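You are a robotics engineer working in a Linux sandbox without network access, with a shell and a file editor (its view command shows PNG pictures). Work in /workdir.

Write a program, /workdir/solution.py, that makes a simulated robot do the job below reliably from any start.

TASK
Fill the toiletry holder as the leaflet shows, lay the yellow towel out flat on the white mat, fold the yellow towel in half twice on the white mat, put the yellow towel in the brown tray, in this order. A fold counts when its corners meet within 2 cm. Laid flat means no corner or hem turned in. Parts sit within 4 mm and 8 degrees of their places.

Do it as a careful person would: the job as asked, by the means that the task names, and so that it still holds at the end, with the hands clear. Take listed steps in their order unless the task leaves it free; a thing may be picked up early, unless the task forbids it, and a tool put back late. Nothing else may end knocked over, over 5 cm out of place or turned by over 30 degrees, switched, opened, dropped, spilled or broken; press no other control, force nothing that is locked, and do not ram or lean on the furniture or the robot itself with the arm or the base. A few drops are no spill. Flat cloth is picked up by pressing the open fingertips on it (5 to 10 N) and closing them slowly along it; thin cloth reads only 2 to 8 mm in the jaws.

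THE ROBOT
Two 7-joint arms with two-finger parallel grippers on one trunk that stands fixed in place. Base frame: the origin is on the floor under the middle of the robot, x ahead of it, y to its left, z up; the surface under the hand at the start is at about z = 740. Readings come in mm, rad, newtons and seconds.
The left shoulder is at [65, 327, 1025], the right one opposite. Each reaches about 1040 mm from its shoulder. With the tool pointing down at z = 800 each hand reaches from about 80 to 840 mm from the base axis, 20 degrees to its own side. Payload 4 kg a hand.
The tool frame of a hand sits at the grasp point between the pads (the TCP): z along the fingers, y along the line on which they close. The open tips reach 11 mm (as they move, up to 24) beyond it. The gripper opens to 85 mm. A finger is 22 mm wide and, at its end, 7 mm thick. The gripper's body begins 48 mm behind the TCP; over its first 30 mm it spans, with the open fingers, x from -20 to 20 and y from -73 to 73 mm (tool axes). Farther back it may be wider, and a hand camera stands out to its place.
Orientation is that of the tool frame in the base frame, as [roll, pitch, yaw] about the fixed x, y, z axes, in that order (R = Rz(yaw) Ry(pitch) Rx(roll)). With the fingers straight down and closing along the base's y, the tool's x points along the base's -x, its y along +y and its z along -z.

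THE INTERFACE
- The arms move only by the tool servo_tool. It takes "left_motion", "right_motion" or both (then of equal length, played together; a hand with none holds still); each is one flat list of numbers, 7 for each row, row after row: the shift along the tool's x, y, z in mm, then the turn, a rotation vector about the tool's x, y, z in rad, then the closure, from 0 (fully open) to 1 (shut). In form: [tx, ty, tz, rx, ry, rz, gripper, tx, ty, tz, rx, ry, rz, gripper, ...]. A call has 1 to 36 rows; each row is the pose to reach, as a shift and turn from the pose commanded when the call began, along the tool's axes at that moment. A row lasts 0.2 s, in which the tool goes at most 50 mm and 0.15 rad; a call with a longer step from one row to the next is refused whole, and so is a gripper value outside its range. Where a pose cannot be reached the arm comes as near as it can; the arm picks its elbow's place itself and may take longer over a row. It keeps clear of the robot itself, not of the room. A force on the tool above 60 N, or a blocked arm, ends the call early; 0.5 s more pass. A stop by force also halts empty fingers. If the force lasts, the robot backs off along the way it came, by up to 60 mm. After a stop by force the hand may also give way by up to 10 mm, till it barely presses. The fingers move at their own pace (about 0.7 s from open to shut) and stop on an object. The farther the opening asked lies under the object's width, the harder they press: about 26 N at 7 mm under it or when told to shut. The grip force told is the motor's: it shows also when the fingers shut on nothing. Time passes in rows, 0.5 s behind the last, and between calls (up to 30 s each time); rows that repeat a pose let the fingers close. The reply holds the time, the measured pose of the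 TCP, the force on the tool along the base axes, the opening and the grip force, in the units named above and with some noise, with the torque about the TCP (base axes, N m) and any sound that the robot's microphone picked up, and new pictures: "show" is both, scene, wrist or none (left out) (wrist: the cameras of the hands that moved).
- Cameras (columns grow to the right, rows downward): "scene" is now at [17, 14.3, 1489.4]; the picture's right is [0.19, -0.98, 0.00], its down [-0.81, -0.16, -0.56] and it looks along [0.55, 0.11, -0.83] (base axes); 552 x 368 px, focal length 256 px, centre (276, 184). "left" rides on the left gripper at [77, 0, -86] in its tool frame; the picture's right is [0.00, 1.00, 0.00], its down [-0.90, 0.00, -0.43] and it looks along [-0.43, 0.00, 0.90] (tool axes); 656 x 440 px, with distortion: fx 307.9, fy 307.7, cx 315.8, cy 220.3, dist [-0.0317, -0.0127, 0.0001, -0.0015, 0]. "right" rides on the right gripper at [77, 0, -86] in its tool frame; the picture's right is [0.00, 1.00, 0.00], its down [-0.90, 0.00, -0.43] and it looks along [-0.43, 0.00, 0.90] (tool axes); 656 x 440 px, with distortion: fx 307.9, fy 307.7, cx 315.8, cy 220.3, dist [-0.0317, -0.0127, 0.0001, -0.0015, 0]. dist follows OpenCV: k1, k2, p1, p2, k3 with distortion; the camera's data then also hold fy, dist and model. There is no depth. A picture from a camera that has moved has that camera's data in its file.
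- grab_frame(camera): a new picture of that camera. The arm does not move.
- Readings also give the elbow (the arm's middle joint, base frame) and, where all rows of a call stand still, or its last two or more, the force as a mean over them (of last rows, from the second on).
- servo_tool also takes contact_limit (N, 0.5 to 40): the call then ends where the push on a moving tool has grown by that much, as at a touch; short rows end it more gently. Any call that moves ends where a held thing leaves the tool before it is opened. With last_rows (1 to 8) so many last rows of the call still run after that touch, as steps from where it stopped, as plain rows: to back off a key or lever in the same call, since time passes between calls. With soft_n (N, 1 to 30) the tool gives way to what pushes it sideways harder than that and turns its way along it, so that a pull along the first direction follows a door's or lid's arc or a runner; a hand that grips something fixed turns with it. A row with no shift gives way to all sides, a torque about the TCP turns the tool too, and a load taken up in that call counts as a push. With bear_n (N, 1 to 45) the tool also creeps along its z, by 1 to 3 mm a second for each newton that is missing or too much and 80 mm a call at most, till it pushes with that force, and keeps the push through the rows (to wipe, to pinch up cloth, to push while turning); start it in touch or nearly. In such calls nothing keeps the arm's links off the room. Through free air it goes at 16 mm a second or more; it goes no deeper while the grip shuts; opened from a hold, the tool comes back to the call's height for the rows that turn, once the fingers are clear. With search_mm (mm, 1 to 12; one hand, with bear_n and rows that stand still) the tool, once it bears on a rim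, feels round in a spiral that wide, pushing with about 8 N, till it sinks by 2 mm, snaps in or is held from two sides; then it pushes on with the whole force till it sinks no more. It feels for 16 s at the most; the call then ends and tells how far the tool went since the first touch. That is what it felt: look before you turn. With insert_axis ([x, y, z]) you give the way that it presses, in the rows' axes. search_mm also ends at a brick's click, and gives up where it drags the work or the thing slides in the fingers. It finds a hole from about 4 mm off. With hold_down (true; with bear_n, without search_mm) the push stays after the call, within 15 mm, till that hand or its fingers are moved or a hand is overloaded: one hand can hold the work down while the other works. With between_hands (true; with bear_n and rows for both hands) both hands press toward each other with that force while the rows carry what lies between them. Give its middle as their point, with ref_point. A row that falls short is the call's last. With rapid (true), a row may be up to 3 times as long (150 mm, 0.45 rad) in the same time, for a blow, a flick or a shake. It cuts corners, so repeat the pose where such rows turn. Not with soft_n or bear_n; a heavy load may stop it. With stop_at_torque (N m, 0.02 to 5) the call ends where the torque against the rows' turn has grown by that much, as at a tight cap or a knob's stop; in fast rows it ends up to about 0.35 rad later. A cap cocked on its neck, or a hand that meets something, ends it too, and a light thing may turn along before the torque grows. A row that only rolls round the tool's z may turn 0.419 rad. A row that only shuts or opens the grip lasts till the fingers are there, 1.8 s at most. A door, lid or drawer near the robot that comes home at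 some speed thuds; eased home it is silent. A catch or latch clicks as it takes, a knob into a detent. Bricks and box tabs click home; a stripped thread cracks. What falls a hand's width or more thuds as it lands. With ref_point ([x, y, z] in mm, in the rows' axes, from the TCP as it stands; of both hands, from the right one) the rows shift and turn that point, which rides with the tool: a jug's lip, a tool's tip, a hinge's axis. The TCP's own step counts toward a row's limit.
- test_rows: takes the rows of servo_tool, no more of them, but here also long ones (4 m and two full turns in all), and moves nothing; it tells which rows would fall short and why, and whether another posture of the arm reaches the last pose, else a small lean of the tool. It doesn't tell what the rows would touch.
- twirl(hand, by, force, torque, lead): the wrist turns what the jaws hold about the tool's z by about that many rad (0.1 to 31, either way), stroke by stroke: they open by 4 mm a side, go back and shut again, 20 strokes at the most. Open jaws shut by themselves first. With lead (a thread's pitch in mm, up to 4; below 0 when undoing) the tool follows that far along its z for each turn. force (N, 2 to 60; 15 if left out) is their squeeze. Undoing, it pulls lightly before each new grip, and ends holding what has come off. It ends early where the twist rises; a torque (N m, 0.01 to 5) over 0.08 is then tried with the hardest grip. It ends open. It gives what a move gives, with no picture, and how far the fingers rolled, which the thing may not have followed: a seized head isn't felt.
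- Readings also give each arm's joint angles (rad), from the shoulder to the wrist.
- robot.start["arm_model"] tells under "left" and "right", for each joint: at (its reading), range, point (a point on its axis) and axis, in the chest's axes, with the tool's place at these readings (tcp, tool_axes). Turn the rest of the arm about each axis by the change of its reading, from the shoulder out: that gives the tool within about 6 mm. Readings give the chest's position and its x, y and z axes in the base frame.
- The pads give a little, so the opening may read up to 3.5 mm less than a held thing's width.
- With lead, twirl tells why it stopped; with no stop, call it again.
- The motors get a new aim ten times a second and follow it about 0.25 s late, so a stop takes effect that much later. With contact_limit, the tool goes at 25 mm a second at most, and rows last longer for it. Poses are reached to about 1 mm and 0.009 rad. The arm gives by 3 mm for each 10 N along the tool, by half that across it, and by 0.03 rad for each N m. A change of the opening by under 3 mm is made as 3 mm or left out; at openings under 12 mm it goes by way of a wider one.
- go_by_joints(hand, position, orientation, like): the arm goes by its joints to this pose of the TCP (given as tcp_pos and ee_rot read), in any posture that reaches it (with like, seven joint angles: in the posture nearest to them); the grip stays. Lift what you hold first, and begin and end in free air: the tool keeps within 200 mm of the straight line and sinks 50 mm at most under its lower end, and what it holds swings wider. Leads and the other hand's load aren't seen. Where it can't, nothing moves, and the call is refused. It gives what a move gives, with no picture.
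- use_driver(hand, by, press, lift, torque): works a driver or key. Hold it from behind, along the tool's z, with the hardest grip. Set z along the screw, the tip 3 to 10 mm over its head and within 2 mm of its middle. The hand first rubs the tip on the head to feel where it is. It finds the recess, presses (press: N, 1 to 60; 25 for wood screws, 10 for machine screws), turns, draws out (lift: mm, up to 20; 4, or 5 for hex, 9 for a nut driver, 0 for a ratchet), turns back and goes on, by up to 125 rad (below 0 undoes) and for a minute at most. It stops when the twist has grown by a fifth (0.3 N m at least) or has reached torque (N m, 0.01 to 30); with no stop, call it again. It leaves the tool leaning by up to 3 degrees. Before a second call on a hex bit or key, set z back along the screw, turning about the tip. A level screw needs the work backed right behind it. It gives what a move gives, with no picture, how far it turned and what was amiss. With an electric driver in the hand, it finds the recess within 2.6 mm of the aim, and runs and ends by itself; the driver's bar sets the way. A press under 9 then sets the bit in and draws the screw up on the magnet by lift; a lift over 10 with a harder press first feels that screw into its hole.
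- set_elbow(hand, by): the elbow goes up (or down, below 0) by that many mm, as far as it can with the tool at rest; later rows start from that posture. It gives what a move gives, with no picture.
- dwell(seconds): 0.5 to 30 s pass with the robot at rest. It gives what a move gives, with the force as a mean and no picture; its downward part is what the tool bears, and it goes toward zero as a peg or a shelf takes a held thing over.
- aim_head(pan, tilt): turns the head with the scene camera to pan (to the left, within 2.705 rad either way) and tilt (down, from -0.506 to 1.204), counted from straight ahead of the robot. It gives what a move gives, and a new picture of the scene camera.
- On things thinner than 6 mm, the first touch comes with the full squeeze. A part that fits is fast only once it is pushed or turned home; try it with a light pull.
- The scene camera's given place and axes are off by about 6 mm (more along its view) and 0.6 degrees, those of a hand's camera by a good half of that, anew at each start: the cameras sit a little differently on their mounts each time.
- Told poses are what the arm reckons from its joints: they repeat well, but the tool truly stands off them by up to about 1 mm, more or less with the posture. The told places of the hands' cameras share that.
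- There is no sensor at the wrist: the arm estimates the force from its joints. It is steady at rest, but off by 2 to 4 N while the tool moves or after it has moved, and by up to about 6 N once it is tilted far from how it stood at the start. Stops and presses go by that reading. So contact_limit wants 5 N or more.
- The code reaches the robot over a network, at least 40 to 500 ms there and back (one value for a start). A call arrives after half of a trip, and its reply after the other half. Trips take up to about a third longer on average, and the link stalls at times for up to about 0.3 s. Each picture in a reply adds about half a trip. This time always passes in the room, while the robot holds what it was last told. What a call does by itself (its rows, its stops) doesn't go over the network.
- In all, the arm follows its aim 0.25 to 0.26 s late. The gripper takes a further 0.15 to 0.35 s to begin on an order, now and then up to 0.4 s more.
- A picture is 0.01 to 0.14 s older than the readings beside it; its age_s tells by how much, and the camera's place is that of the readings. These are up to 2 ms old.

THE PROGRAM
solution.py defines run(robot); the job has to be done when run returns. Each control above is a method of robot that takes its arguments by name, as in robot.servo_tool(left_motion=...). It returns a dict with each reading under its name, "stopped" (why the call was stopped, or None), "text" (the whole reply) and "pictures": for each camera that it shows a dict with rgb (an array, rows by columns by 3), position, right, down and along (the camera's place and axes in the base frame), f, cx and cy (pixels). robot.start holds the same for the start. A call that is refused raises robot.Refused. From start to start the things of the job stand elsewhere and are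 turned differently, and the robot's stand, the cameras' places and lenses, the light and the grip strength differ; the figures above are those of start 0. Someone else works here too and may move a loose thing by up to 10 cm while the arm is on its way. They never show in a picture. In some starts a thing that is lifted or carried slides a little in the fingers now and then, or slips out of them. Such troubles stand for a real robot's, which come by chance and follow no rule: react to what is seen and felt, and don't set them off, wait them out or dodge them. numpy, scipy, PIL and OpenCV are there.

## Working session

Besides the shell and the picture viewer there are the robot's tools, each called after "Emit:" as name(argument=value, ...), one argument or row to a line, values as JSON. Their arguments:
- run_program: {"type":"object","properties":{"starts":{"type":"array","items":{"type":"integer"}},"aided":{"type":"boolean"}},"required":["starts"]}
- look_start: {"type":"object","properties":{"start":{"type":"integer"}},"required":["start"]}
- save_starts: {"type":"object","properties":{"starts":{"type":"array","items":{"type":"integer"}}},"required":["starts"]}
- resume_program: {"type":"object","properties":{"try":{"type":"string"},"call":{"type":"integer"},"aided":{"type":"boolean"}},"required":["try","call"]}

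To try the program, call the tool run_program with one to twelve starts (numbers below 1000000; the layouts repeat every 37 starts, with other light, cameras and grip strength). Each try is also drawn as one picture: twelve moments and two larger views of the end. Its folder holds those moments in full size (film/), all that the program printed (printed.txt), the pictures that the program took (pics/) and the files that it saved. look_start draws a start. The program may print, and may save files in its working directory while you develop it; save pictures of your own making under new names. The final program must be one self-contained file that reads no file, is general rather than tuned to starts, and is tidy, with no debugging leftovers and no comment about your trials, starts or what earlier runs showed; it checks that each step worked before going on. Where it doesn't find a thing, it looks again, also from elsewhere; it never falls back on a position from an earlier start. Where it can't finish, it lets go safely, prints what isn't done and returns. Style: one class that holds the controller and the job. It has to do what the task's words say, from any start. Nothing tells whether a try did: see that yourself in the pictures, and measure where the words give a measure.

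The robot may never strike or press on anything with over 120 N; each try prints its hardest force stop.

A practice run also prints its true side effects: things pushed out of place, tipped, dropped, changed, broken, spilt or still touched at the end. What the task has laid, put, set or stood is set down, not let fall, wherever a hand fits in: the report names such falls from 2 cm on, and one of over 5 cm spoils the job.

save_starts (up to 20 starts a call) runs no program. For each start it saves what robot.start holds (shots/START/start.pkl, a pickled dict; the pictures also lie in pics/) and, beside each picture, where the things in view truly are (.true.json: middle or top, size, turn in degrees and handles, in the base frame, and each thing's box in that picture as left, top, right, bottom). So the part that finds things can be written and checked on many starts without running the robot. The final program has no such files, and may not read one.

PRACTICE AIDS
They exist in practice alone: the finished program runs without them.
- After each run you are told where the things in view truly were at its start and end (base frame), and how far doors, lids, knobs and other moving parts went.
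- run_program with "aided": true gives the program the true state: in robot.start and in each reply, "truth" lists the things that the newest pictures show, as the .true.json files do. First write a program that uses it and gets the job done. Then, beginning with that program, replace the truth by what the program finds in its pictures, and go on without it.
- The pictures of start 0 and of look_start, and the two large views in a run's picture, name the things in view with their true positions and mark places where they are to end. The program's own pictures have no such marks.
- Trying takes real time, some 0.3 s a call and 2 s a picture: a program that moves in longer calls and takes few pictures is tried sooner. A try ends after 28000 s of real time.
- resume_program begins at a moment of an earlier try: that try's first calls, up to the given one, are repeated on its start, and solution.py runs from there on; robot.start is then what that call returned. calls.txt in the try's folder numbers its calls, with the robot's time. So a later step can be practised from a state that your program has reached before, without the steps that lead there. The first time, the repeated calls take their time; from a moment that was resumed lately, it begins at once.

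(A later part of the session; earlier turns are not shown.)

```bash
cd /workdir; cat src/a_head.py src/b_motion.py
```

```text
"""Fill the toiletry holder, then spread the towel on the mat, fold it twice and put it in the tray.

Lengths are in mm and angles in degrees. A hand's pose is [x, y, z, yaw, lean x, lean y, opening]:
the place of its shut fingertips, the bearing of its camera, and the way the fingers lean from
straight down.
"""
from itertools import permutations

import cv2
import numpy as np
from scipy.ndimage import gaussian_filter1d, maximum_filter1d
from scipy.optimize import least_squares
from scipy.spatial.transform import Rotation

HANDS = ("left", "right")
SHOULDER = {"left": np.array([60.0, 330.0, 1025.0]), "right": np.array([60.0, -330.0, 1025.0])}
FULL_OPENING = 85.3
TIP = 24.0  # from the TCP to the shut fingertips
CAMERA = np.array([77.0, 0.0, -86.0 - TIP])  # from the shut fingertips, in the tool's axes
UP = np.array([0.0, 0.0, 1.0])
# The hand as balls [x, y, z, radius] about the shut fingertips; those of a finger ride on its pad.
FINGER_BALLS = np.array([[x, y, z, r] for x in (-7, 7)
                         for y, z, r in ((3.5, -4, 4), (8, -22, 6), (17, -38, 8), (24, -52, 8))], float)
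BODY_BALLS = np.array([[0, 48, -88, 18], [0, 15, -95, 22], [0, 10, -125, 36], [0, 0, -170, 48], [0, 0, -230, 48],
                       [50, 10, -135, 20], [82, 12, -118, 19], [82, 32, -118, 19]], float)
DIRECTIONS = np.array([d / np.linalg.norm(d) for d in np.mgrid[-2:3, -2:3, -2:3].reshape(3, -1).T if d.any()])

TABLE = 740.0
TABLE_RGB = np.array([0.37, 0.48, 0.487])  # in white light
TOWEL = 290.0
HOLDER_SIZE = (176.0, 112.0, 28.0)
RECESS_DEPTH = 20.0
SOAP_SIZE = (50.0, 20.0, 45.0)
MAT_SIZE = (340.0, 350.0, 2.0)
TRAY_SIZE = (215.0, 215.0, 24.0)
BOTTLE_RINGS = (((13, -43), (16, -39), (16, 15), (15, 19), (12.5, 23)), ((11.75, 23), (11.75, 43)))
LABEL = 22.0

# The leaflet's steps, with each part's place in the holder as seen from above.
LEAFLET = {"orange": (-54, 28), "green": (0, 28), "blue": (54, 28),
           "purple": (-54, -28), "red": (0, -28), "soap": (54, -28)}
BOTTLES = [name for name in LEAFLET if name != "soap"]

# Hue, its tolerance, least and most saturation, least brightness.
COLOURS = {"orange": (22, 8, 0.36, 1, 0.3), "green": (112, 28, 0.15, 1, 0.2), "blue": (218, 13, 0.27, 1, 0.2),
           "purple": (293, 30, 0.13, 1, 0.2), "red": (2, 10, 0.31, 1, 0.2), "soap": (0, 17, 0.07, 0.31, 0.36),
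           "holder": (38, 8, 0.22, 0.6, 0.3), "tray": (20, 12, 0.2, 0.55, 0.15), "mat": (0, 180, 0, 0.09, 0.5),
           "towel": (43, 13, 0.3, 1, 0.2)}


class Setback(Exception):
    """A step did not come out as it should."""


def unit(v):
    return np.asarray(v, float) / max(np.linalg.norm(v), 1e-9)


def heading(angle):
    return np.array([np.cos(np.radians(angle)), np.sin(np.radians(angle))])


def bearing(v):
    return np.degrees(np.arctan2(v[1], v[0]))


def across(v):
    return np.array([-v[1], v[0]])


def wrap(angle, period=360.0):
    return (angle + period / 2) % period - period / 2


def turn(rotation_vector):
    return Rotation.from_rotvec(np.radians(rotation_vector)).as_matrix()


def frame(pose):
    """The tool's axes at a pose."""
    return turn([pose[5], -pose[4], 0]) @ turn(pose[3] * UP) @ np.diag([1.0, -1.0, -1.0])


def ring(radius, z, count=36):
    return np.array([[*(radius * heading(a)), z] for a in np.arange(count) * 360 / count])


def rounded_box(size, radius, flat=False):
    """Points whose hull is a box with round edges; with flat, only its upright edges are round."""
    corners = np.array([[x, y, z] for x in (-1, 1) for y in (-1, 1) for z in (-1, 1)])
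    inner = np.array(size) / 2 - radius * np.array([1, 1, 0 if flat else 1])
    levels = (0,) if flat else (-1, -0.7, 0, 0.7, 1)
    ball = np.vstack([ring(radius * np.sqrt(1 - s * s), radius * s, 8) for s in levels])
    return ((corners * inner)[:, None] + ball).reshape(-1, 3)


class Job:
    def __init__(self, robot):
        self.robot = robot
        self.state = dict(robot.start)
        self.opening = {h: FULL_OPENING for h in HANDS}
        self.gain = {}
        self.mount = {camera: np.zeros(6) for camera in (*HANDS, "scene")}
        self.seen = {}
        self.filled = []
        self.held = None
        self.towel = None
        self.pinched = {}
        self.tried = []
        self.shapes = {name: [np.vstack([ring(*r) for r in part]) for part in BOTTLE_RINGS] for name in BOTTLES}
        self.shapes.update(soap=[rounded_box(SOAP_SIZE, 2.5)], holder=[rounded_box(HOLDER_SIZE, 2, True)],
                           mat=[rounded_box(MAT_SIZE, 12, True)], tray=[rounded_box(TRAY_SIZE, 10, True)])
        self.extents = {name: [(part @ DIRECTIONS.T).max(0) for part in parts] for name, parts in self.shapes.items()}

    # ---------------------------------------------------------------- arms

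    def pose(self, hand):
        axes = Rotation.from_euler("xyz", self.state[hand + "_ee_rot"]).as_matrix()
        return self.pose_at(hand, self.state[hand + "_tcp_pos"] + TIP * axes[:, 2], axes, self.opening[hand])

    @staticmethod
    def pose_at(hand, tips, axes, opening):
        lean = unit(axes[:2, 2]) * np.degrees(np.arccos(np.clip(-axes[2, 2], -1, 1)))
        yaw = bearing(turn([-lean[1], lean[0], 0]) @ axes[:, 0])
        outward = bearing(tips - SHOULDER[hand])
        return np.array([*tips, outward + wrap(yaw - outward), *lean, opening])

    @staticmethod
    def changed(pose, shift=(0, 0, 0), z=None, opening=None):
        pose = np.array(pose, float)
        pose[:3] += shift
        pose[2] = pose[2] if z is None else z
        pose[6] = pose[6] if opening is None else opening
        return pose

    def width(self, hand):
        return self.state[hand + "_gripper_width"]

    @staticmethod
    def slack(hand, pose):
        """Roughly how far, in mm, a pose lies inside what the arm reaches with its elbow up."""
        upper_arm, forearm, wrist_to_tips = 420.8, 314.4, 309.5 + TIP
        fingers = frame(pose)[:, 2]
        wrist = pose[:3] - wrist_to_tips * fingers - SHOULDER[hand]
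        span = np.linalg.norm(wrist)
        if not 270 < span < 705:
            return min(705 - span, span - 270)
        slope = np.arcsin(wrist[2] / span) - np.arccos((span ** 2 + forearm ** 2 - upper_arm ** 2) / (2 * span * forearm))
        bend = np.degrees(np.arccos(np.append(unit(wrist[:2]) * np.cos(slope), np.sin(slope)) @ fingers))
        roll = abs(pose[3] - bearing(wrist))
        return min(705 - span, span - 270, 3 * (108 - bend), 3 * (152 - roll))

    @staticmethod
    def balls(pose):
        """Balls that cover a hand at this pose: their centres, their radii, and which lie behind the fingertips."""
        half = np.vstack([FINGER_BALLS + [0, pose[6] / 2, 0, 0], BODY_BALLS])
        balls = np.vstack([half, half * [1, -1, 1, 1]])
        return pose[:3] + balls[:, :3] @ frame(pose).T, balls[:, 3], balls[:, 2] < -30

    def clearance(self, pose, ignore=(), fingertips=True):
        """The least gap between a hand at this pose, with or without its fingertips, and the things on the table."""
        centres, radii, behind = self.balls(pose)
        gaps = [(centres[:, 2] - radii - TABLE)[behind].min()]
        for name, thing in self.seen.items():
            if name not in ignore and name != "mat":
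                along = (centres - thing["place"]) @ thing["turn"] @ DIRECTIONS.T
                gaps += [((along - extent).max(1) - radii)[behind | fingertips].min() for extent in self.extents[name]]
        return min(gaps)

    def arrange(self, poses, pinching=False):
        """The hands' poses, leaning as far as their reach, each other and the things on the table demand.

        Each keeps the height of its lowest edge. Hands that are to pinch keep their two fingertips
        level with each other as far as they can.
        """
        def dip(pose):
            return abs(frame(pose)[2, :2]) @ [11, pose[6] / 2 + 7]

        def leaned(x):
            new = {}
            for (hand, pose), (along, aside) in zip(poses.items(), x.reshape(-1, 2)):
                lean = along * heading(pose[3]) + aside * heading(pose[3] + 90) / (6 if pinching else 1)
                lowest_edge = 7 * np.tanh(along / 15) * heading(pose[3]) * pinching
                new[hand] = pose + [*lowest_edge, 0, 0, *lean, 0]
                new[hand][2] += dip(new[hand]) - dip(pose)
            return new

        def misfit(x):
            new = leaned(x)
            room = [self.slack(hand, pose) - 8 for hand, pose in new.items()]
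            room += [(self.clearance(pose, fingertips=False) - 10) / 2 for pose in new.values()]
            if len(new) == 2:
                (left, left_radii, _), (right, right_radii, _) = map(self.balls, new.values())
                room.append((np.linalg.norm(left[:, None] - right, axis=2) - left_radii[:, None] - right_radii).min() - 16)
            return np.append(0.12 * x, np.minimum(room, 0))

        return leaned(least_squares(misfit, np.zeros(2 * len(poses)), x_scale=20, max_nfev=15, ftol=1e-3).x)

    def within_reach(self, hand, pose):
        """The pose, leaning toward or away from the shoulder as far as the reach demands."""
        outward = unit((pose[:3] - SHOULDER[hand])[:2])
        options = [np.array(pose) + [0, 0, 0, 0, *(lean * outward), 0] for lean in sorted(range(-30, 61), key=abs)]
        return max(options, key=lambda option: min(self.slack(hand, option), 0))

    def motion(self, hand, poses):
        """Poses as the flat list of rows that the robot takes."""
        now = self.pose(hand)
        axes = frame(now)
        return [float(v) for pose in poses for v in (
            *(pose[:3] - TIP * frame(pose)[:, 2] - now[:3] + TIP * axes[:, 2]) @ axes,
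            *Rotation.from_matrix(axes.T @ frame(pose)).as_rotvec(), np.clip(1 - pose[6] / FULL_OPENING, 0, 1))]

    def play(self, rows, **options):
        """Run rows of poses, one list for each hand. Returns why they ended early, or None."""
        for first in range(0, len(next(iter(rows.values()))), 36):
            part = {hand: poses[first:first + 36] for hand, poses in rows.items()}
            reply = self.robot.servo_tool(**{hand + "_motion": self.motion(hand, part[hand]) for hand in part}, **options)
            self.state.update(reply)
            self.opening.update({hand: poses[-1][6] for hand, poses in part.items()})
            miss = max(np.linalg.norm(self.pose(hand)[:6] - poses[-1][:6]) for hand, poses in part.items())
            if reply["stopped"] or ("out of reach" in reply["text"] and miss > 4):
                return reply["stopped"] or "out of reach"
        return None

    def follow(self, paths, step=42, rest=1, **options):
        """Take the hands in step through their lists of poses. Returns why they ended early, or None."""
        rows = {hand: [self.pose(hand)] for hand in paths}
        for goals in zip(*paths.values()):
            legs = [np.asarray(goal, float) - rows[hand][-1] for hand, goal in zip(paths, goals)]
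            count = int(max(max(np.linalg.norm(leg[:3]) / step, np.linalg.norm(leg[3:6]) / 7) for leg in legs)) + 1
            for hand, leg in zip(paths, legs):
                rows[hand] += [rows[hand][-1] + leg * (i + 1) / count for i in range(count)]
        return self.play({hand: poses[1:] + poses[-1:] * rest for hand, poses in rows.items()}, **options)

    def move(self, paths, **options):
        """Follow paths that nothing should get in the way of."""
        stopped = self.follow(paths, **options)
        if stopped:
            raise Setback(f"a move ended early: {stopped}")

    def travel(self, hand, goal, height=925):
        """Go to a pose by way of a height at which the hand clears what stands on the table."""
        now = self.pose(hand)
        level = max(height, min(now[2], goal[2]))
        up = [self.within_reach(hand, self.changed(now, z=level))] if now[2] < level - 5 else []
        over = [self.within_reach(hand, self.changed(goal, z=level))] if goal[2] < level - 5 else []
        self.move({hand: up + over + [goal]})

    def set_opening(self, hand, opening):
        self.play({hand: [self.changed(self.pose(hand), opening=opening)] * 3})

    def take_posture(self, hand):
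        """Bring an arm, elbow up, to the pose from which it works."""
        side = 1 if hand == "left" else -1
        orientation = Rotation.from_matrix(frame([0, 0, 0, 90 * side, 0, 0])).as_euler("xyz").tolist()
        for x, y, z in ((450, 330, 1050), (480, 420, 1100), (520, 260, 1020)):
            try:
                return self.state.update(self.robot.go_by_joints(
                    hand=hand, position=[x, y * side, z], orientation=orientation, like=[0, 0.4, 0, 1.5, 0, 1.2, -1.57]))
            except self.robot.Refused:
                continue
        raise Setback(f"the {hand} arm cannot take its posture")

    def over(self, hand, point, height, yaw, lean=(0, 0)):
        """A pose with the hand's camera at a height above a point, which it sees clear of the fingers."""
        aside = max(0.22 - unit(lean) @ heading(yaw) * np.tan(np.radians(np.linalg.norm(lean))), 0) * (height - TABLE)
        pose = np.array([*(point[:2] + aside * heading(yaw)), height, yaw, *lean, self.opening[hand]], float)
        return self.changed(pose, -frame(pose) @ CAMERA)

    def vantage(self, hand, point, height):
        """A pose from which the hand's camera sees a wide field round a point, clear of the fingers."""
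        for lean in range(12, 50, 2):
            aside = np.tan(np.radians(12 - lean)) * (height - TABLE)
            pose = np.array([point[0] + aside, point[1], height, 0, lean, 0, FULL_OPENING * (self.opening[hand] > 0)])
            pose = self.changed(pose, -frame(pose) @ CAMERA)
            if self.slack(hand, pose) > 8:
                break
        return pose
```

```bash
cd /workdir; cat src/e_sight.py src/f_cloth.py src/g_fold.py
```

```text
    # ---------------------------------------------------------------- seeing the towel

    def silhouette(self, view, near, within=280):
        """The towel's outline on the table, counter-clockwise with a point each mm, or None if it is not in view."""
        h, s, _ = np.moveaxis(view["hsv"], -1, 0)
        yellow = self.likeness(view, "towel") * (abs(wrap(h - COLOURS["towel"][0])) < 2 * COLOURS["towel"][1])
        core = self.mask(view, "towel") & (s > 0.38)
        if "holder" in self.seen:
            holder = self.seen["holder"]
            block = holder["place"] + rounded_box(np.add(HOLDER_SIZE, 8), 1, True) @ holder["turn"].T
            cover = np.zeros(core.shape, np.uint8)
            cv2.fillConvexPoly(cover, cv2.convexHull(self.project(view, block).round().astype(np.int32)), 1)
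            yellow, core = yellow * (cover == 0), core & (cover == 0)
        half, level = 480, TABLE + 6
        yellow, core = (self.from_above(view, image, near, half, level, 1) for image in (yellow, core))
        _, labels = cv2.connectedComponents(cv2.erode(np.uint8(core > 0.5), np.ones((7, 7))))
        weights = np.bincount(labels[half - within:half + within, half - within:half + within].ravel())[1:]
        if not weights.size or weights.max() < 0.06 * within ** 2:
            return None
        core = labels == weights.argmax() + 1
        cloth = (yellow > 0.42 * np.median(yellow[core])) & (cv2.dilate(np.uint8(core), np.ones((31, 31))) > 0)
        contours, _ = cv2.findContours(cv2.morphologyEx(np.uint8(cloth), cv2.MORPH_OPEN, np.ones((3, 3))),
                                       cv2.RETR_EXTERNAL, cv2.CHAIN_APPROX_NONE)
        contour = max(contours, key=cv2.contourArea)
        contour = contour[::1 if cv2.contourArea(contour, True) > 0 else -1, 0] + (np.array(near[:2]) - half)
        closed = gaussian_filter1d(contour, 1.5, axis=0, mode="wrap")[[*range(len(contour)), 0]]
        run = np.append(0, np.linalg.norm(np.diff(closed, axis=0), axis=1).cumsum())
        return np.array([np.interp(np.arange(run[-1]), run, coordinate) for coordinate in closed.T]).T

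    @staticmethod
    def area(outline):
        return cv2.contourArea(outline.astype(np.float32))

    @staticmethod
    def box(outline):
        """The middle, axes and side lengths of the least rectangle round an outline; the first axis is nearest x."""
        angle = wrap(cv2.minAreaRect(outline.astype(np.float32))[2], 90)
        axes = np.array([heading(angle), heading(angle + 90)])
        local = outline @ axes.T
        return (local.min(0) + local.max(0)) / 2 @ axes, axes, np.ptp(local, axis=0)

    def corners(self, outline):
        """The corners of a squarish outline: near right, far right, far left, near left."""
        axes = self.box(outline)[1]
        diagonals = np.array([[-1, -1], [1, -1], [1, 1], [-1, 1]]) @ axes
        return outline[(outline @ diagonals.T).argmax(0)] + 1.5 * diagonals

    @staticmethod
    def tips(outline):
        """The outline's pointed places, each with how far it is from a clean right angle."""
        def bend(arm):
            back, ahead = outline - np.roll(outline, arm, 0), np.roll(outline, -arm, 0) - outline
            return wrap(bearing(ahead.T) - bearing(back.T))

        sharp = bend(14)
        peaks = np.flatnonzero((sharp > 40) & (sharp == maximum_filter1d(sharp, 31, mode="wrap")))
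        return peaks, (abs(sharp - 85) + abs(bend(40) - 88))[peaks] / 2

    def view_towel(self):
        """Look at the towel from high above, following it if it has been moved. Returns its outline."""
        mat = self.seen["mat"]["place"][:2]
        elsewhere = [mat + offset for offset in ((-70, -380), (0, 0), (150, -330), (0, -650), (0, 300))]
        for _ in range(9):
            if self.towel is None and not elsewhere:
                break
            near = elsewhere.pop(0) if self.towel is None else self.towel
            hand = "left" if near[1] > -100 else "right"
            self.make_room(hand)
            self.travel(hand, self.vantage(hand, near, 1200))
            outline = self.silhouette(self.look(hand), near)
            self.towel = None if outline is None else self.box(outline)[0]
            if outline is not None and np.linalg.norm(self.towel - near) < 45:
                return outline
        raise Setback("the towel is not to be seen")

    def lies_as_seen(self, view, outline, point):
        """Whether a close view shows the towel's edge near a point where the outline has it."""
        distance = np.linalg.norm(outline - point[:2], axis=1)
        near = distance < distance.min() + 50
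        inward = across((np.roll(outline, -3, 0) - np.roll(outline, 3, 0)).T).T[near] / 6
        agreed = []
        for depth in (8, -8):
            points = np.c_[outline[near] + depth * inward, np.full(near.sum(), TABLE + 6)]
            yellow = self.sample(self.mask(view, "towel"), self.project(view, points)[None])[0] > 0.5
            agreed += list((yellow == (depth > 0))[~self.hidden(view, "towel", points)])
        return len(agreed) < 20 or np.mean(agreed) > 0.75

    # ---------------------------------------------------------------- handling cloth

    def carry(self, stages, **options):
        """Take the hands in step through stages, each a pose for each hand. Returns why they ended early, or None."""
        stages = [self.arrange(stage) for stage in stages]
        return self.follow({hand: [stage[hand] for stage in stages] for hand in stages[0]}, **options)

    def can_carry(self, stages):
        """Whether the two arms get through the stages."""
        stages = [self.arrange(stage) for stage in stages]
        motions = {hand + "_motion": self.motion(hand, [stage[hand] for stage in stages]) for hand in HANDS}
        try:
            return "fall short" not in self.robot.test_rows(**motions)["text"]
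        except self.robot.Refused:
            return False

    def holding(self):
        """The hands that have cloth between their fingers."""
        return [hand for hand in self.pinched if self.opening[hand] == 0 and self.width(hand) > 1.5]

    def haul(self, stages, one_is_enough=False, **options):
        """Carry cloth through stages."""
        stopped = self.carry(stages, **options)
        if stopped and one_is_enough and len(self.holding()) == 1:
            stopped = self.carry(stages, **options)
        if stopped or len(self.holding()) < (1 if one_is_enough else len(self.pinched)):
            raise Setback(f"the towel has not come along: {stopped or 'the fingers are empty'}")

    def work_jaws(self, openings, still=(0, 0), sink=0, **options):
        """Take the jaws through lists of openings, while the finger on the side still stays in its place.

        The fingertips rise as they open; sink is how far the hands follow them down by full opening.
        Returns why the rows ended early, or None.
        """
        def row(hand, i):
            opening = openings[hand][i]
            # A slight rise and fall keeps the rows from waiting for the fingers.
            rise = 0.3 * (i % 2) - sink * (opening / FULL_OPENING) ** 2
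            return self.changed(self.pose(hand), [*np.multiply(still, (openings[hand][0] - opening) / 2), rise], opening=opening)

        return self.play({hand: [row(hand, i) for i in range(len(openings[hand]))] for hand in openings}, **options)

    def pinch(self, grips, outline, still=(0, 0), ridge=4):
        """Press the open fingertips on the cloth and close them slowly along it."""
        self.pinched = grips = self.arrange(grips, pinching=True)
        if self.carry([{hand: self.changed(grip, z=z) for hand, grip in grips.items()} for z in (900, 815)]):
            raise Setback("the hands cannot get at the towel")
        for hand, grip in grips.items():
            if not self.lies_as_seen(self.look(hand), outline, grip):
                raise Setback("the towel has moved")
        self.move({hand: [self.changed(grip, 24 * UP)] for hand, grip in grips.items()}, step=20, rest=0)
        self.follow({hand: [grip] for hand, grip in grips.items()}, step=5, contact_limit=7)
        for _ in range(3):
            starts = {hand: min(self.width(hand), grip[6]) for hand, grip in grips.items()}
            count = int(max(max(starts.values()) - ridge - 9, 0) / 3.6) + 1
            if not self.work_jaws({hand: [start] * 3 + [*np.linspace(start, min(start, ridge + 9), count)] + [ridge] * 3
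                                   for hand, start in starts.items()}, still, bear_n=8):
                break
        self.play({hand: [self.changed(self.pose(hand), opening=0)] * 3 for hand in grips})
        for _ in range(2):  # jaws that have stalled on the ridge of cloth grip firmly from a fresh start
            weak = [hand for hand in self.holding() if self.state[hand + "_grip_force"] < 12]
            if weak:
                self.work_jaws({hand: [12] * 3 + [0] * 4 for hand in weak})
        if len(self.holding()) < len(grips):
            raise Setback("missed the towel")

    def let_go(self):
        """Lay what the hands hold of the towel back where they took it, open them and rise."""
        holding = self.holding()
        if holding:
            self.carry([{hand: self.changed(self.pinched[hand], 40 * UP, opening=0) for hand in holding}], step=20)
        if holding:
            self.carry([{hand: self.changed(self.pose(hand), z=TABLE + 10) for hand in holding}], step=5, contact_limit=8)
        self.work_jaws({hand: [np.clip(self.width(hand) + 30, self.opening[hand], FULL_OPENING)] * 4 for hand in HANDS})
        self.carry([{hand: self.changed(self.pose(hand), z=max(self.pose(hand)[2], 900)) for hand in HANDS}])

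    # ---------------------------------------------------------------- spreading the towel

    def towel_place(self):
        """Where the middle of the flat towel is to lie."""
        mat = self.seen["mat"]["place"]
        return mat[:2] + [np.interp(mat[0], (530, 630), (-1, -11)), np.clip(self.room_on_mat() - TOWEL / 2 - 30, -30, -12)]

    def hems(self, outline):
        """Ways to lift the towel, the likeliest to unfold it first.

        Each is two pinches on the ends of what looks like a hem, and the way along x in which the
        cloth is to trail when it is laid down.
        """
        def pinch_at(corner, way):
            side = np.roll(outline, -corner, 0)[way * np.arange(8, 69, 10)]
            inward = unit(side[4] - side[0])
            kink = np.ptp(wrap(bearing(np.diff(side, axis=0).T) - bearing(inward)))
            point = side[2] + np.interp(spread, (0, 0.2), (6, 11)) * way * across(inward)
            used = sum(np.linalg.norm(outline[corner] - place) < 60 for place in self.tried[-4:])
            on_tray = self.lies_on(point, "tray", np.add(TRAY_SIZE, 30))
            return np.append(point, bearing(inward)), kink / 3 + 15 * used + 40 * on_tray

        tips = dict(zip(*self.tips(outline)))
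        for direction in np.array([heading(angle) for angle in range(0, 360, 45)]):
            if all(np.linalg.norm(outline[(outline @ direction).argmax()] - outline[tip]) > 50 for tip in tips):
                tips[(outline @ direction).argmax()] = 50
        spread = max(self.area(outline) / TOWEL ** 2 - 0.45, 0)
        options = []
        for first, second in permutations(tips, 2):
            (left, left_flaw), (right, right_flaw) = pinch_at(first, -1), pinch_at(second, 1)
            length = np.linalg.norm(outline[second] - outline[first])
            inward = across(unit(outline[second] - outline[first]))
            if np.linalg.norm(left[:2] - right[:2]) > 65 and length < TOWEL + 20:
                bulge = ((outline[first] - outline) @ inward).max()
                whole = abs(length - TOWEL + 5) < 13 and max(tips[first], tips[second]) < 12 and bulge < 10
                cost = (tips[first] + tips[second] + left_flaw + right_flaw + spread * max(TOWEL - 10 - length, 0)
                        + bulge / 3 + abs(wrap(np.array([left[2], right[2]]) - bearing(inward))).sum() / 8 - 25 * whole)
                options += [(cost + abs(bearing(trail * inward)) / 15, dict(zip(HANDS[::trail], (left, right))), trail)
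                            for trail in (1, -1) if abs(bearing(trail * inward)) < 125]
        return [option[1:] for option in sorted(options, key=lambda option: option[0])]

    def spread(self, outline):
        """Lift the towel by two corners, draw the hem taut, and lay the towel down on the mat."""
        def abreast(middle, z, apart, swing=0.0, lean=0.0, opening=0.0):
            return {hand: np.array([*(middle + side * apart / 2 * heading(90 + swing * wrap(bearing(hem) - 90))), z,
                                    yaws[hand] + swing * (grips[hand][3] - yaws[hand]), lean, 0, opening])
                    for hand, side in zip(HANDS, (1, -1))}

        def at(s, z, apart, opening=0.0):
            """The hands at a distance from where the held hem is to lie."""
            lean = np.interp(z, (775, 995), (0, 28)) * (trail > 0)
            return abreast(self.towel_place() + [trail * (s - TOWEL / 2 - 7), 0], z, apart, 0, lean, opening)

        for pinches, trail in self.hems(outline)[:8]:
            grips, yaws = {}, {}
            for hand, side in zip(HANDS, (1, -1)):
                point, swing = pinches[hand][:2], wrap(pinches[hand][2] - bearing([trail, 0]))
                roll = 90 * side + swing - bearing(point - SHOULDER[hand][:2])
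                yaws[hand] = 90 * side * (1 if abs(roll) < 140 else -1)
                grips[hand] = np.array([*point, TABLE + 4, yaws[hand] + swing, 0, 0, 40])
            hem, start = grips["left"][:2] - grips["right"][:2], (grips["left"][:2] + grips["right"][:2]) / 2
            apart = min(np.linalg.norm(hem) - 4, TOWEL - 30)
            goal = self.towel_place() + [68 * trail, 0]
            lift = [{hand: self.changed(grip, z=800, opening=0) for hand, grip in grips.items()},
                    *(abreast(start + share * (goal - start), z, apart, swing)
                      for share, z, swing in ((0, 870, 0.9), (0.15, 940, 0.55), (0.5, 1020, 0.1))), at(220, 1040, apart)]
            if self.can_carry([{hand: self.changed(grip, z=900) for hand, grip in grips.items()}, grips, *lift]):
                break
        else:
            raise Setback("the arms cannot get at a hem of the towel")
        self.tried += [grip[:2] for grip in grips.values()]
        self.pinch(grips, outline)
        self.haul(lift[:1], step=20)
        self.haul(lift[1:], True, step=36)
        if apart < TOWEL - 45 and len(self.holding()) == 2:
            self.carry([at(220, 1040, TOWEL - 16)], step=4, contact_limit=6)
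            apart = np.linalg.norm(self.pose("left")[:2] - self.pose("right")[:2]) - 6
        self.haul([at(s, z, apart) for s, z in ((310, 1025), (305, 995), (270, 970), (175, 890), (95, 810), (54, 775))],
                  True, step=30, rest=0)
        self.haul([at(s, z, apart) for s, z in ((57, 760), (63, 747))], True, step=10, rest=0)
        # As they open, the outer fingers smooth the hem out.
        self.carry([*(at(63 - 5 * i, 745, apart, 10 * i) for i in range(1, 6)), *(at(33, z, apart, 50) for z in (745, 775))],
                   rest=0)
        self.carry([{hand: self.changed(self.pose(hand), z=900) for hand in HANDS}])
        self.tried = [pose[:2] for pose in at(15, 0, apart).values()]
        self.towel = self.towel_place()

    # ---------------------------------------------------------------- folding the towel

    def corner_near(self, view, expected, ahead, side):
        """The towel's corner near where it is expected, as far ahead as any layer reaches there."""
        outline = self.silhouette(view, expected, 45)
        near = [] if outline is None else outline[np.linalg.norm(outline - expected, axis=1) < 40]
        if len(near) < 20:
            raise Setback("the towel has slid away")
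        corner = near[(near @ (ahead + side)).argmax()] + 1.5 * (ahead + side)
        return corner + max(((near - corner) @ ahead).max() - 2, 0) * ahead

    def fold(self, outline, layers):
        """Carry a hem over onto the opposite one: the left hem of the flat towel, the near end of the strip."""
        def stage(points, z, lean, opening=0.0):
            poses = {hand: np.array([*point, TABLE + z, bearing(way) + 90, *(lean * way), opening])
                     for hand, point in zip(HANDS, points)}
            if layers == 2:
                poses["left"][4:6] -= 12 * across(way)
                poses["right"][3:6] += [-180, *(12 * across(way))]
            return poses

        # The second fold pushes its inner layer out; the first one allows for half of that by a shear.
        inset, shear, short, lean = {1: (12, 12, 32, 0), 2: (19, -1, 38, 8)}[layers]
        level = 2 + 10 * layers
        left, right, right_goal, left_goal = np.roll(self.corners(outline), -1 - layers, 0)
        way = unit(left_goal + right_goal - left - right) if layers == 1 else unit(left_goal - left)
        inward = np.array([[-1], [1]]) * across(way)
        if layers == 2:  # the open side of the strip has no single corner
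            end = outline[(outline - left) @ inward[0] > 100]
            right = left + 146 * inward[0] + np.percentile((end - left) @ way, 3) * way
        starts = np.array([left, right]) + inset * inward
        goals = starts + (np.array([left_goal, right_goal]) - starts) @ way[:, None] * way
        self.pinch(stage(starts + 16 * way, 4 * layers, 4 + 2 * layers, 38), outline, way)
        self.haul([stage(starts + share * (goals - starts), z, tilt)
                   for share, z, tilt in ((0.12, 35, 6), (0.27, 80, 5), (0.51, 125, 0), (0.72, 85, 0))], step=20, rest=2)
        corners = np.array([self.corner_near(self.look(hand), goal, way, -side)
                            for hand, goal, side in zip(HANDS, (left_goal, right_goal), inward)])
        aside = (corners - [left, right]).mean(0) if layers == 1 else corners[0] - left_goal
        goals += ((corners - goals) @ way)[:, None] * way + (shear + aside @ across(way)) * across(way)
        points = goals - short * way
        self.haul([stage(points - 10 * way, level + 22, lean / 2), stage(points, level + 7, lean)], step=20)
        self.carry([stage(points, level, lean)], step=4)
        # The rear fingers pin the cloth down while the front ones open and smooth the hem forward.
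        for openings in ((10, 20, 30), (40, 50, 60, 70, 80)):
            self.carry([stage(points + opening / 2 * way, level, lean, opening) for opening in openings], rest=2)
        self.carry([stage(points + 40 * way, level + 25, lean, 80)], step=5)
        self.carry([{hand: self.changed(self.pose(hand), z=900) for hand in HANDS}])
        self.towel = (3 * goals + starts).mean(0) / 4
```

```bash
cd /workdir; cat dev/cl.py dev/x_all.py dev/harness.py dev/s2.sh dev/f2.py; sed -n 1,80p src/c_vision.py
```

```text
import sys; sys.path.insert(0,'/workdir/dev')
from hv import *
def closes(runs):
    for f in sorted(sum([glob.glob(f'/workdir/runs/{r}*/log.txt') for r in runs],[])):
        run=f.split('/')[-2]; L=open(f).read().split('\n'); P=pics(run); j=Job(R()); j.mount={k:np.array(v) for k,v in eval([l for l in L if l.startswith('mount')][0][6:]).items()}
        rp=[n for n in sorted(P) if 'right' in P[n]]
        if not rp: continue
        j.view_of('right',load(P[rp[0]])); prev=None; stage=None; tag=None
        for l in L:
            if 'OUT from' in l: prev,stage=stage,(l.split('folds')[1].split()[0] if 'area 0.2' not in l else 'q')
            if '  REL' in l: tag={'before':'mat','n0':'tray','n1':'mat2'}.get(l.split()[1],'tray2')
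            if 'round 1 done' in l: stage='x'
            m=re.match(r'  CLOSE (\d+) (\[.*?\]) (\[.*?\]) (.*)',l)
            if m:
                kind='mat' if prev=='1' else 'tray' if prev=='q' and last=='mat' else 'other'; last=kind
                if tag: kind=tag
                if kind!='other': yield dict(run=run,n=int(m[1]),kind=kind,c=np.array(eval(m[2])),way=np.array(eval(m[3])),T=np.array(eval(m[4])),f=P[int(m[1])],gain=j.gain['right'],mount=j.mount)
def view(o):
    j=Job(R()); j.gain['right']=o['gain']; j.mount=o['mount']; return j,j.view_of('right',load(o['f']))
def gap(T): return np.linalg.norm(T[:,None,:2]-T[:,:2],axis=2).max()
def tile(o,S=2.0,H=60,extra=None):
    j,v=view(o); a=o['way']; b=across(a); st=np.arange(-H*S,H*S)/S; u,w=np.meshgrid(-st,-st); c=o['c']-20*a+20*b
    pts=np.dstack([c[0]+w*a[0]+u*b[0],c[1]+w*a[1]+u*b[1],np.full_like(u,760)]); im=(j.sample(v['rgb'],j.project(v,pts))*300).clip(0,255).astype(np.uint8)
    def px(p): q=j.onto(v,j.project(v,np.array(p,float)),760)[:2]-c; return (int(S*(H-q@b)),int(S*(H-q@a)))
    for p,col in zip(o['T'][np.argsort(o['T'][:,2])],[(0,0,255),(0,200,0),(255,0,255),(255,0,0)]): cv2.circle(im,px(p),2,col,-1)
    if extra: extra(im,px,j,v,o)
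    cv2.putText(im,'%s:%d %s %.0f'%(o['run'][9:],o['n'],o['kind'],gap(o['T'])),(2,12),0,.42,(0,0,0),1); return im
def sheet(ims,cols=6):
    ims=ims+[ims[0]*0]*(-len(ims)%cols); Image.fromarray(np.vstack([np.hstack(ims[i:i+cols]) for i in range(0,len(ims),cols)])).save('/tmp/a.png')
if __name__=='__main__':
    O=list(closes(sys.argv[2:])); pickle.dump(O,open('/tmp/cl.pkl','wb')); print(len(O)); sheet([tile(o) for o in O if o['kind']==sys.argv[1]])
TRACE=['find','fit','take','insert','best_grip','is_seated','track_holder','set_down','can_carry']
def main(j): j.run()


# ======== development harness
import pickle, time, functools, traceback, builtins
np.set_printoptions(precision=1, suppress=True, linewidth=250)
_log = open('log.txt', 'w')
def log(*a):
    builtins.print(*a, file=_log, flush=True)
def _short(x):
    if isinstance(x, dict):
        if 'hsv' in x: return '<%s %s>' % (x['camera'], x.get('n'))
        if 'place' in x and 'turn' in x: return '{%s yaw %.1f tilt %.1f %s}' % (x['place'], bearing(x['turn'][:, 0]), np.degrees(np.arccos(min(1, x['turn'][2, 2]))), ' '.join('%s %.2f' % (k, x[k]) for k in ('score', 'support') if k in x))
        return '{' + ', '.join('%s: %s' % (k, _short(v)) for k, v in x.items()) + '}'
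    if isinstance(x, (list, tuple)): return '[' + ', '.join(_short(v) for v in x[:8]) + ']'
    if isinstance(x, np.ndarray): return str(x).replace('\n', '') if x.size < 17 else '<arr>'
    if isinstance(x, float): return '%.2f' % x
    return '<fn>' if callable(x) else str(x)
class Proxy:
    def __init__(s, r): s.r = r; s.start = r.start; s.Refused = r.Refused; s.n = 0; s.tape = []; s.truth = {}; s.t0 = time.time(); s.see(r.start)
    def see(s, rep):
        T = rep.get('truth', []); T = T['things'] if isinstance(T, dict) else T
        for t in T:
            if t['name'] == 'yellow towel' and s.truth.get(t['name']) != t: log('      TOWEL', np.array(t['own_corners']).astype(int).tolist(), t['lies_open'], t['top_z'])
            elif t['name'] in s.truth and 'foot_top_z' in t and 'foot_top_z' in s.truth[t['name']] and s.truth[t['name']]['centre'] != t['centre']: log('      TRUE', t['name'], t['centre'], t['yaw'], t['tilt'])
            if t['name'] not in s.truth or 'centre' in t or 'centre' not in s.truth[t['name']]: s.truth[t['name']] = t
    def __getattr__(s, name):
        def f(**kw):
            rep = getattr(s.r, name)(**kw); s.n += 1
            if name == 'test_rows': log(s.n, 'test', rep['text'][:400].replace('\n', ' / '), int(time.time() - s.t0)); return rep
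            hs = [h for h in HANDS if h + '_motion' in kw or kw.get('hand') == h]
            log(s.n, name[:5], {k: v for k, v in kw.items() if 'motion' not in k and k not in ('like', 'orientation', 'position')} or '', ' | '.join('%s n%d p%s F%s w%s g%s' % (h[0], len(kw.get(h + '_motion', [])) // 7, rep[h + '_tcp_pos'], rep[h + '_ft_force'], rep[h + '_gripper_width'], rep[h + '_grip_force']) for h in hs), (rep.get('stopped') or '')[:70].replace('stopped in ','').replace('the force on the tool changed by as much','touch'), rep.get('clock'), int(time.time() - s.t0))
            for l in rep['text'].split('\n'):
                if not l.startswith(('clock', 'left_', 'right_', 'left joints', 'right joints', 'chest', 'head', 'truth')) and l.strip() and l!='taken' and l!=rep.get('stopped'): log('    >', l[:260])
            s.see(rep)
            return rep
        return f
def _trace(name):
    f = getattr(Job, name)
    def g(self, *a, **k):
        try: r = f(self, *a, **k)
        except Setback as e:
            log('  !', name, _short(a), e); raise
        log('  .', name, _short(a), '->', _short(r)); return r
    setattr(Job, name, g)
for _n in TRACE: _trace(_n)
_look = Job.look
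def _look2(self, c):
    v = _look(self, c); v['n'] = self.robot.n; return v
Job.look = _look2
KEEP=('opening','gain','mount','seen','filled','held','towel','pinched','tried')
def checkpoint(j): pickle.dump({k: getattr(j, k) for k in KEEP}, open('state_%d.pkl' % j.robot.n, 'wb'))
_vt = Job.view_towel
def _vt2(j):
    checkpoint(j); n0=j.robot.n; o = _vt(j); C=j.corners(o); T=np.array(j.robot.truth.get('yellow towel',{}).get('own_corners',np.zeros((4,3))))
    log('  OUT from %d area %.2f'%(n0,j.area(o)/290**2),'box',j.box(o)[2].round(),'fill %.2f'%(j.area(o)/j.box(o)[2].prod()),'rel',(j.box(o)[0]-j.seen['mat']['place'][:2]).round(),'hems',np.linalg.norm(C-np.roll(C,-1,0),axis=1).round(),'tips',j.tips(o)[1].round(),'folds',j.folds(o),
        'gaps',sorted(int(round(np.linalg.norm(T[i,:2]-T[k,:2]))) for i in range(4) for k in range(i)),'open',j.robot.truth.get('yellow towel',{}).get('lies_open'))
    return o
Job.view_towel = _vt2
_cm = Job.clear_mat
def _cm2(j): checkpoint(j); log('  CLEAR from %d room %.0f'%(j.robot.n,j.room_on_mat())); _cm(j); log('  CLEARED room %.0f'%j.room_on_mat(),_short(j.seen['holder']))
Job.clear_mat = _cm2
def print(*a): log('  SAY',*a)
def run(robot):
    j = Job(Proxy(robot))
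    if 'STATE' in globals():
        import base64; j.robot.n=STATE[0]; j.__dict__.update(pickle.loads(base64.b64decode(STATE[1])))
    try: main(j)
    except Exception: traceback.print_exc(file=_log); builtins.print(traceback.format_exc()[-120:])
    log('mount', {k: v.round(2).tolist() for k, v in j.mount.items()}); _log.flush()
#!/bin/bash
# s2.sh run : one line of steps per start, then the corner offsets
for f in /workdir/runs/$1*/log.txt; do echo -n "$(basename $(dirname $f)) $(grep -E '^[0-9]+ ' $f | tail -1 | awk '{print $1, $NF"s"}'): "; grep -E "OUT|SAY|Error|Refused" $f | grep -v "raise " | sed -E 's/.*OUT from ([0-9]+) area ([0-9.]+) box \[ *([0-9]+)\. +([0-9]+)\.\] fill ([0-9.]+).*folds ([A-Za-z0-9]+).*/\1:\2,\3x\4,\6/; s/None/-/; s/ *SAY (Trying again: )?/!/' | cut -c1-110 | tr '\n' ' '; echo; done; python3 /workdir/dev/gaps.py /workdir/runs/$1*/log.txt
# f2.py runs : second fold: the near corners relative to the right fingertips at each call
import re,sys,glob,numpy as np
for f in sorted(sum([glob.glob(f'/workdir/runs/{r}*/log.txt') for r in sys.argv[1:]],[])):
    T=None; ev=[]; prev=None
    for l in open(f):
        if 'TOWEL' in l:
            T=np.array(eval(l[l.index('['):l.rindex(']')+1]))
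            if ev: ev[-1]['T']=T
        m=re.match(r'(\d+) servo(.*?) l n(\d+) p(\[.*?\]) F(\[.*?\]) w([\d.]+).* r n(\d+) p(\[.*?\]) F(\[.*?\]) w([\d.]+)',l)
        if m: ev.append(dict(n=int(m[1]),p=np.array(eval(m[8])),F=eval(m[9]),w=float(m[10]),wl=float(m[6]),T=T,bear='bear' in l))
        if 'OUT from' in l:
            st=l.split('folds')[1].split()[0]; ib=[i for i,e in enumerate(ev) if e['bear']]
            if prev and prev[0]=='1' and ib and len(ev)>ib[-1]+7:
                T0=prev[1]; o=np.argsort(T0[:,0]); N=sorted(o[:2],key=lambda i:T0[i,2]); i=ib[-1]
                def rel(e): return ' '.join('%3d,%3d'%((q-e['p'])[0],q[2]-e['p'][2]+24) for q in e['T'][N])
                print(f.split('/')[-2][9:],ev[i]['n'],'Nb=%d'%N[0],'w%4.1f'%ev[i+2]['w'],'| pre',rel(ev[ib[0]-1]),'| shut',rel(ev[i+1]),'| air',rel(ev[-7]),'| down',rel(ev[-5]),'| half',rel(ev[-4]),'| end %d'%(T[N[0],0]-T[N[1],0]))
            prev=(st,T); ev=[]
    # ---------------------------------------------------------------- cameras

    def look(self, camera):
        reply = self.robot.grab_frame(camera=camera)
        self.state.update(reply)
        return self.view_of(camera, reply["pictures"][camera])

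    def view_of(self, camera, picture):
        """A picture in white light, with its camera's data."""
        dist = picture.get("dist")
        view = {"camera": camera, "origin": np.array(picture["position"], float),
                "axes": np.array([picture[k] for k in ("right", "down", "along")], float).T,
                "focal": np.array([picture["f"], picture.get("fy") or picture["f"]], float),
                "centre": np.array([picture["cx"], picture["cy"]], float),
                "dist": np.zeros(5) if dist is None else np.array(dist, float)}
        rgb = cv2.GaussianBlur(np.asarray(picture["rgb"], np.float32) / 255, (0, 0), 0.6)
        if camera not in self.gain:
            table = self.from_above(view, rgb, (650, 50), 600, TABLE, 8).reshape(-1, 3)
            table = table[table[:, 1] > 0.24]
            redness = table[:, 0] / table[:, 1]
            self.gain[camera] = TABLE_RGB / np.median(table[redness < np.percentile(redness, 8) + 0.05], axis=0)
        view["rgb"] = (rgb * self.gain[camera]).astype(np.float32)
        view["hsv"] = cv2.cvtColor(view["rgb"], cv2.COLOR_RGB2HSV)
        view["glare"] = rgb[..., 0] > 0.96
        return view

    def lens(self, view, mount=None):
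        """The camera's place and axes, corrected for how it sits on its mount."""
        mount = self.mount[view["camera"]] if mount is None else mount
        return view["origin"] + view["axes"] @ mount[:3], view["axes"] @ turn(mount[3:])

    def project(self, view, points, mount=None):
        origin, axes = self.lens(view, mount)
        local = (points - origin) @ axes
        x, y = np.moveaxis(local[..., :2] / np.maximum(local[..., 2:], 1e-3), -1, 0).clip(-1.6, 1.6)
        k1, k2, p1, p2, k3 = view["dist"]
        r = np.minimum(x * x + y * y, 2.0)
        radial = 1 + r * (k1 + r * (k2 + r * k3))
        return view["centre"] + view["focal"] * np.stack(
            [x * radial + 2 * p1 * x * y + p2 * (r + 2 * x * x), y * radial + p1 * (r + 2 * y * y) + 2 * p2 * x * y], -1)

    def onto(self, view, pixel, z):
        """Where the ray through a pixel meets the level z."""
        origin, axes = self.lens(view)
        flat = ((np.asarray(pixel, float) - view["centre"]) / view["focal"]).reshape(1, 1, 2)
        ray = axes @ np.append(cv2.undistortPoints(flat, np.eye(3), view["dist"]), 1)
        return origin + ray * (z - origin[2]) / min(ray[2], -1e-3)

    @staticmethod
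    def sample(image, pixels, outside=0.0):
        return cv2.remap(np.asarray(image, np.float32), pixels.astype(np.float32), None, cv2.INTER_LINEAR,
                         borderMode=cv2.BORDER_CONSTANT, borderValue=(outside,) * 3)

    def from_above(self, view, image, middle, half, z, scale, outside=0.0):
        """The image laid on the level z; columns run along x and rows along y."""
        steps = np.arange(-round(half / scale), round(half / scale) + 1) * scale
        x, y = np.meshgrid(middle[0] + steps, middle[1] + steps)
        return self.sample(image, self.project(view, np.stack([x, y, np.full_like(x, z, float)], -1)), outside)

    @staticmethod
    def mask(view, name, strict=True):
        """Where a view shows the colour of the named thing."""
        hue, tolerance, pale, strong, dark = COLOURS[name]
        h, s, v = np.moveaxis(view["hsv"], -1, 0)
        if not strict:
            tolerance, pale, strong = 2 * tolerance, 0.7 * pale, 1.2 * strong
        mask = (abs(wrap(h - hue)) <= tolerance) & (s >= pale) & (s <= strong) & (v >= dark)
        if name == "orange":
            mask |= (abs(h - 29) <= 4) & (s > 0.5) & (v >= dark)  # yellower where the light falls on it
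        if name in ("holder", "towel"):
            mask |= view["glare"] & (h > hue) & (h < 80) & (s > 0.6 * pale)  # greener where the red is overexposed
        if name == "holder" and strict and mask.any():
            mask &= v > 0.66 * np.percentile(v[mask], 80)  # its recesses are darker
        return mask

    @staticmethod
    def likeness(view, name):
        """An image that drops at the outline of the named thing."""
        rgb = view["rgb"]
        if name == "mat":
```

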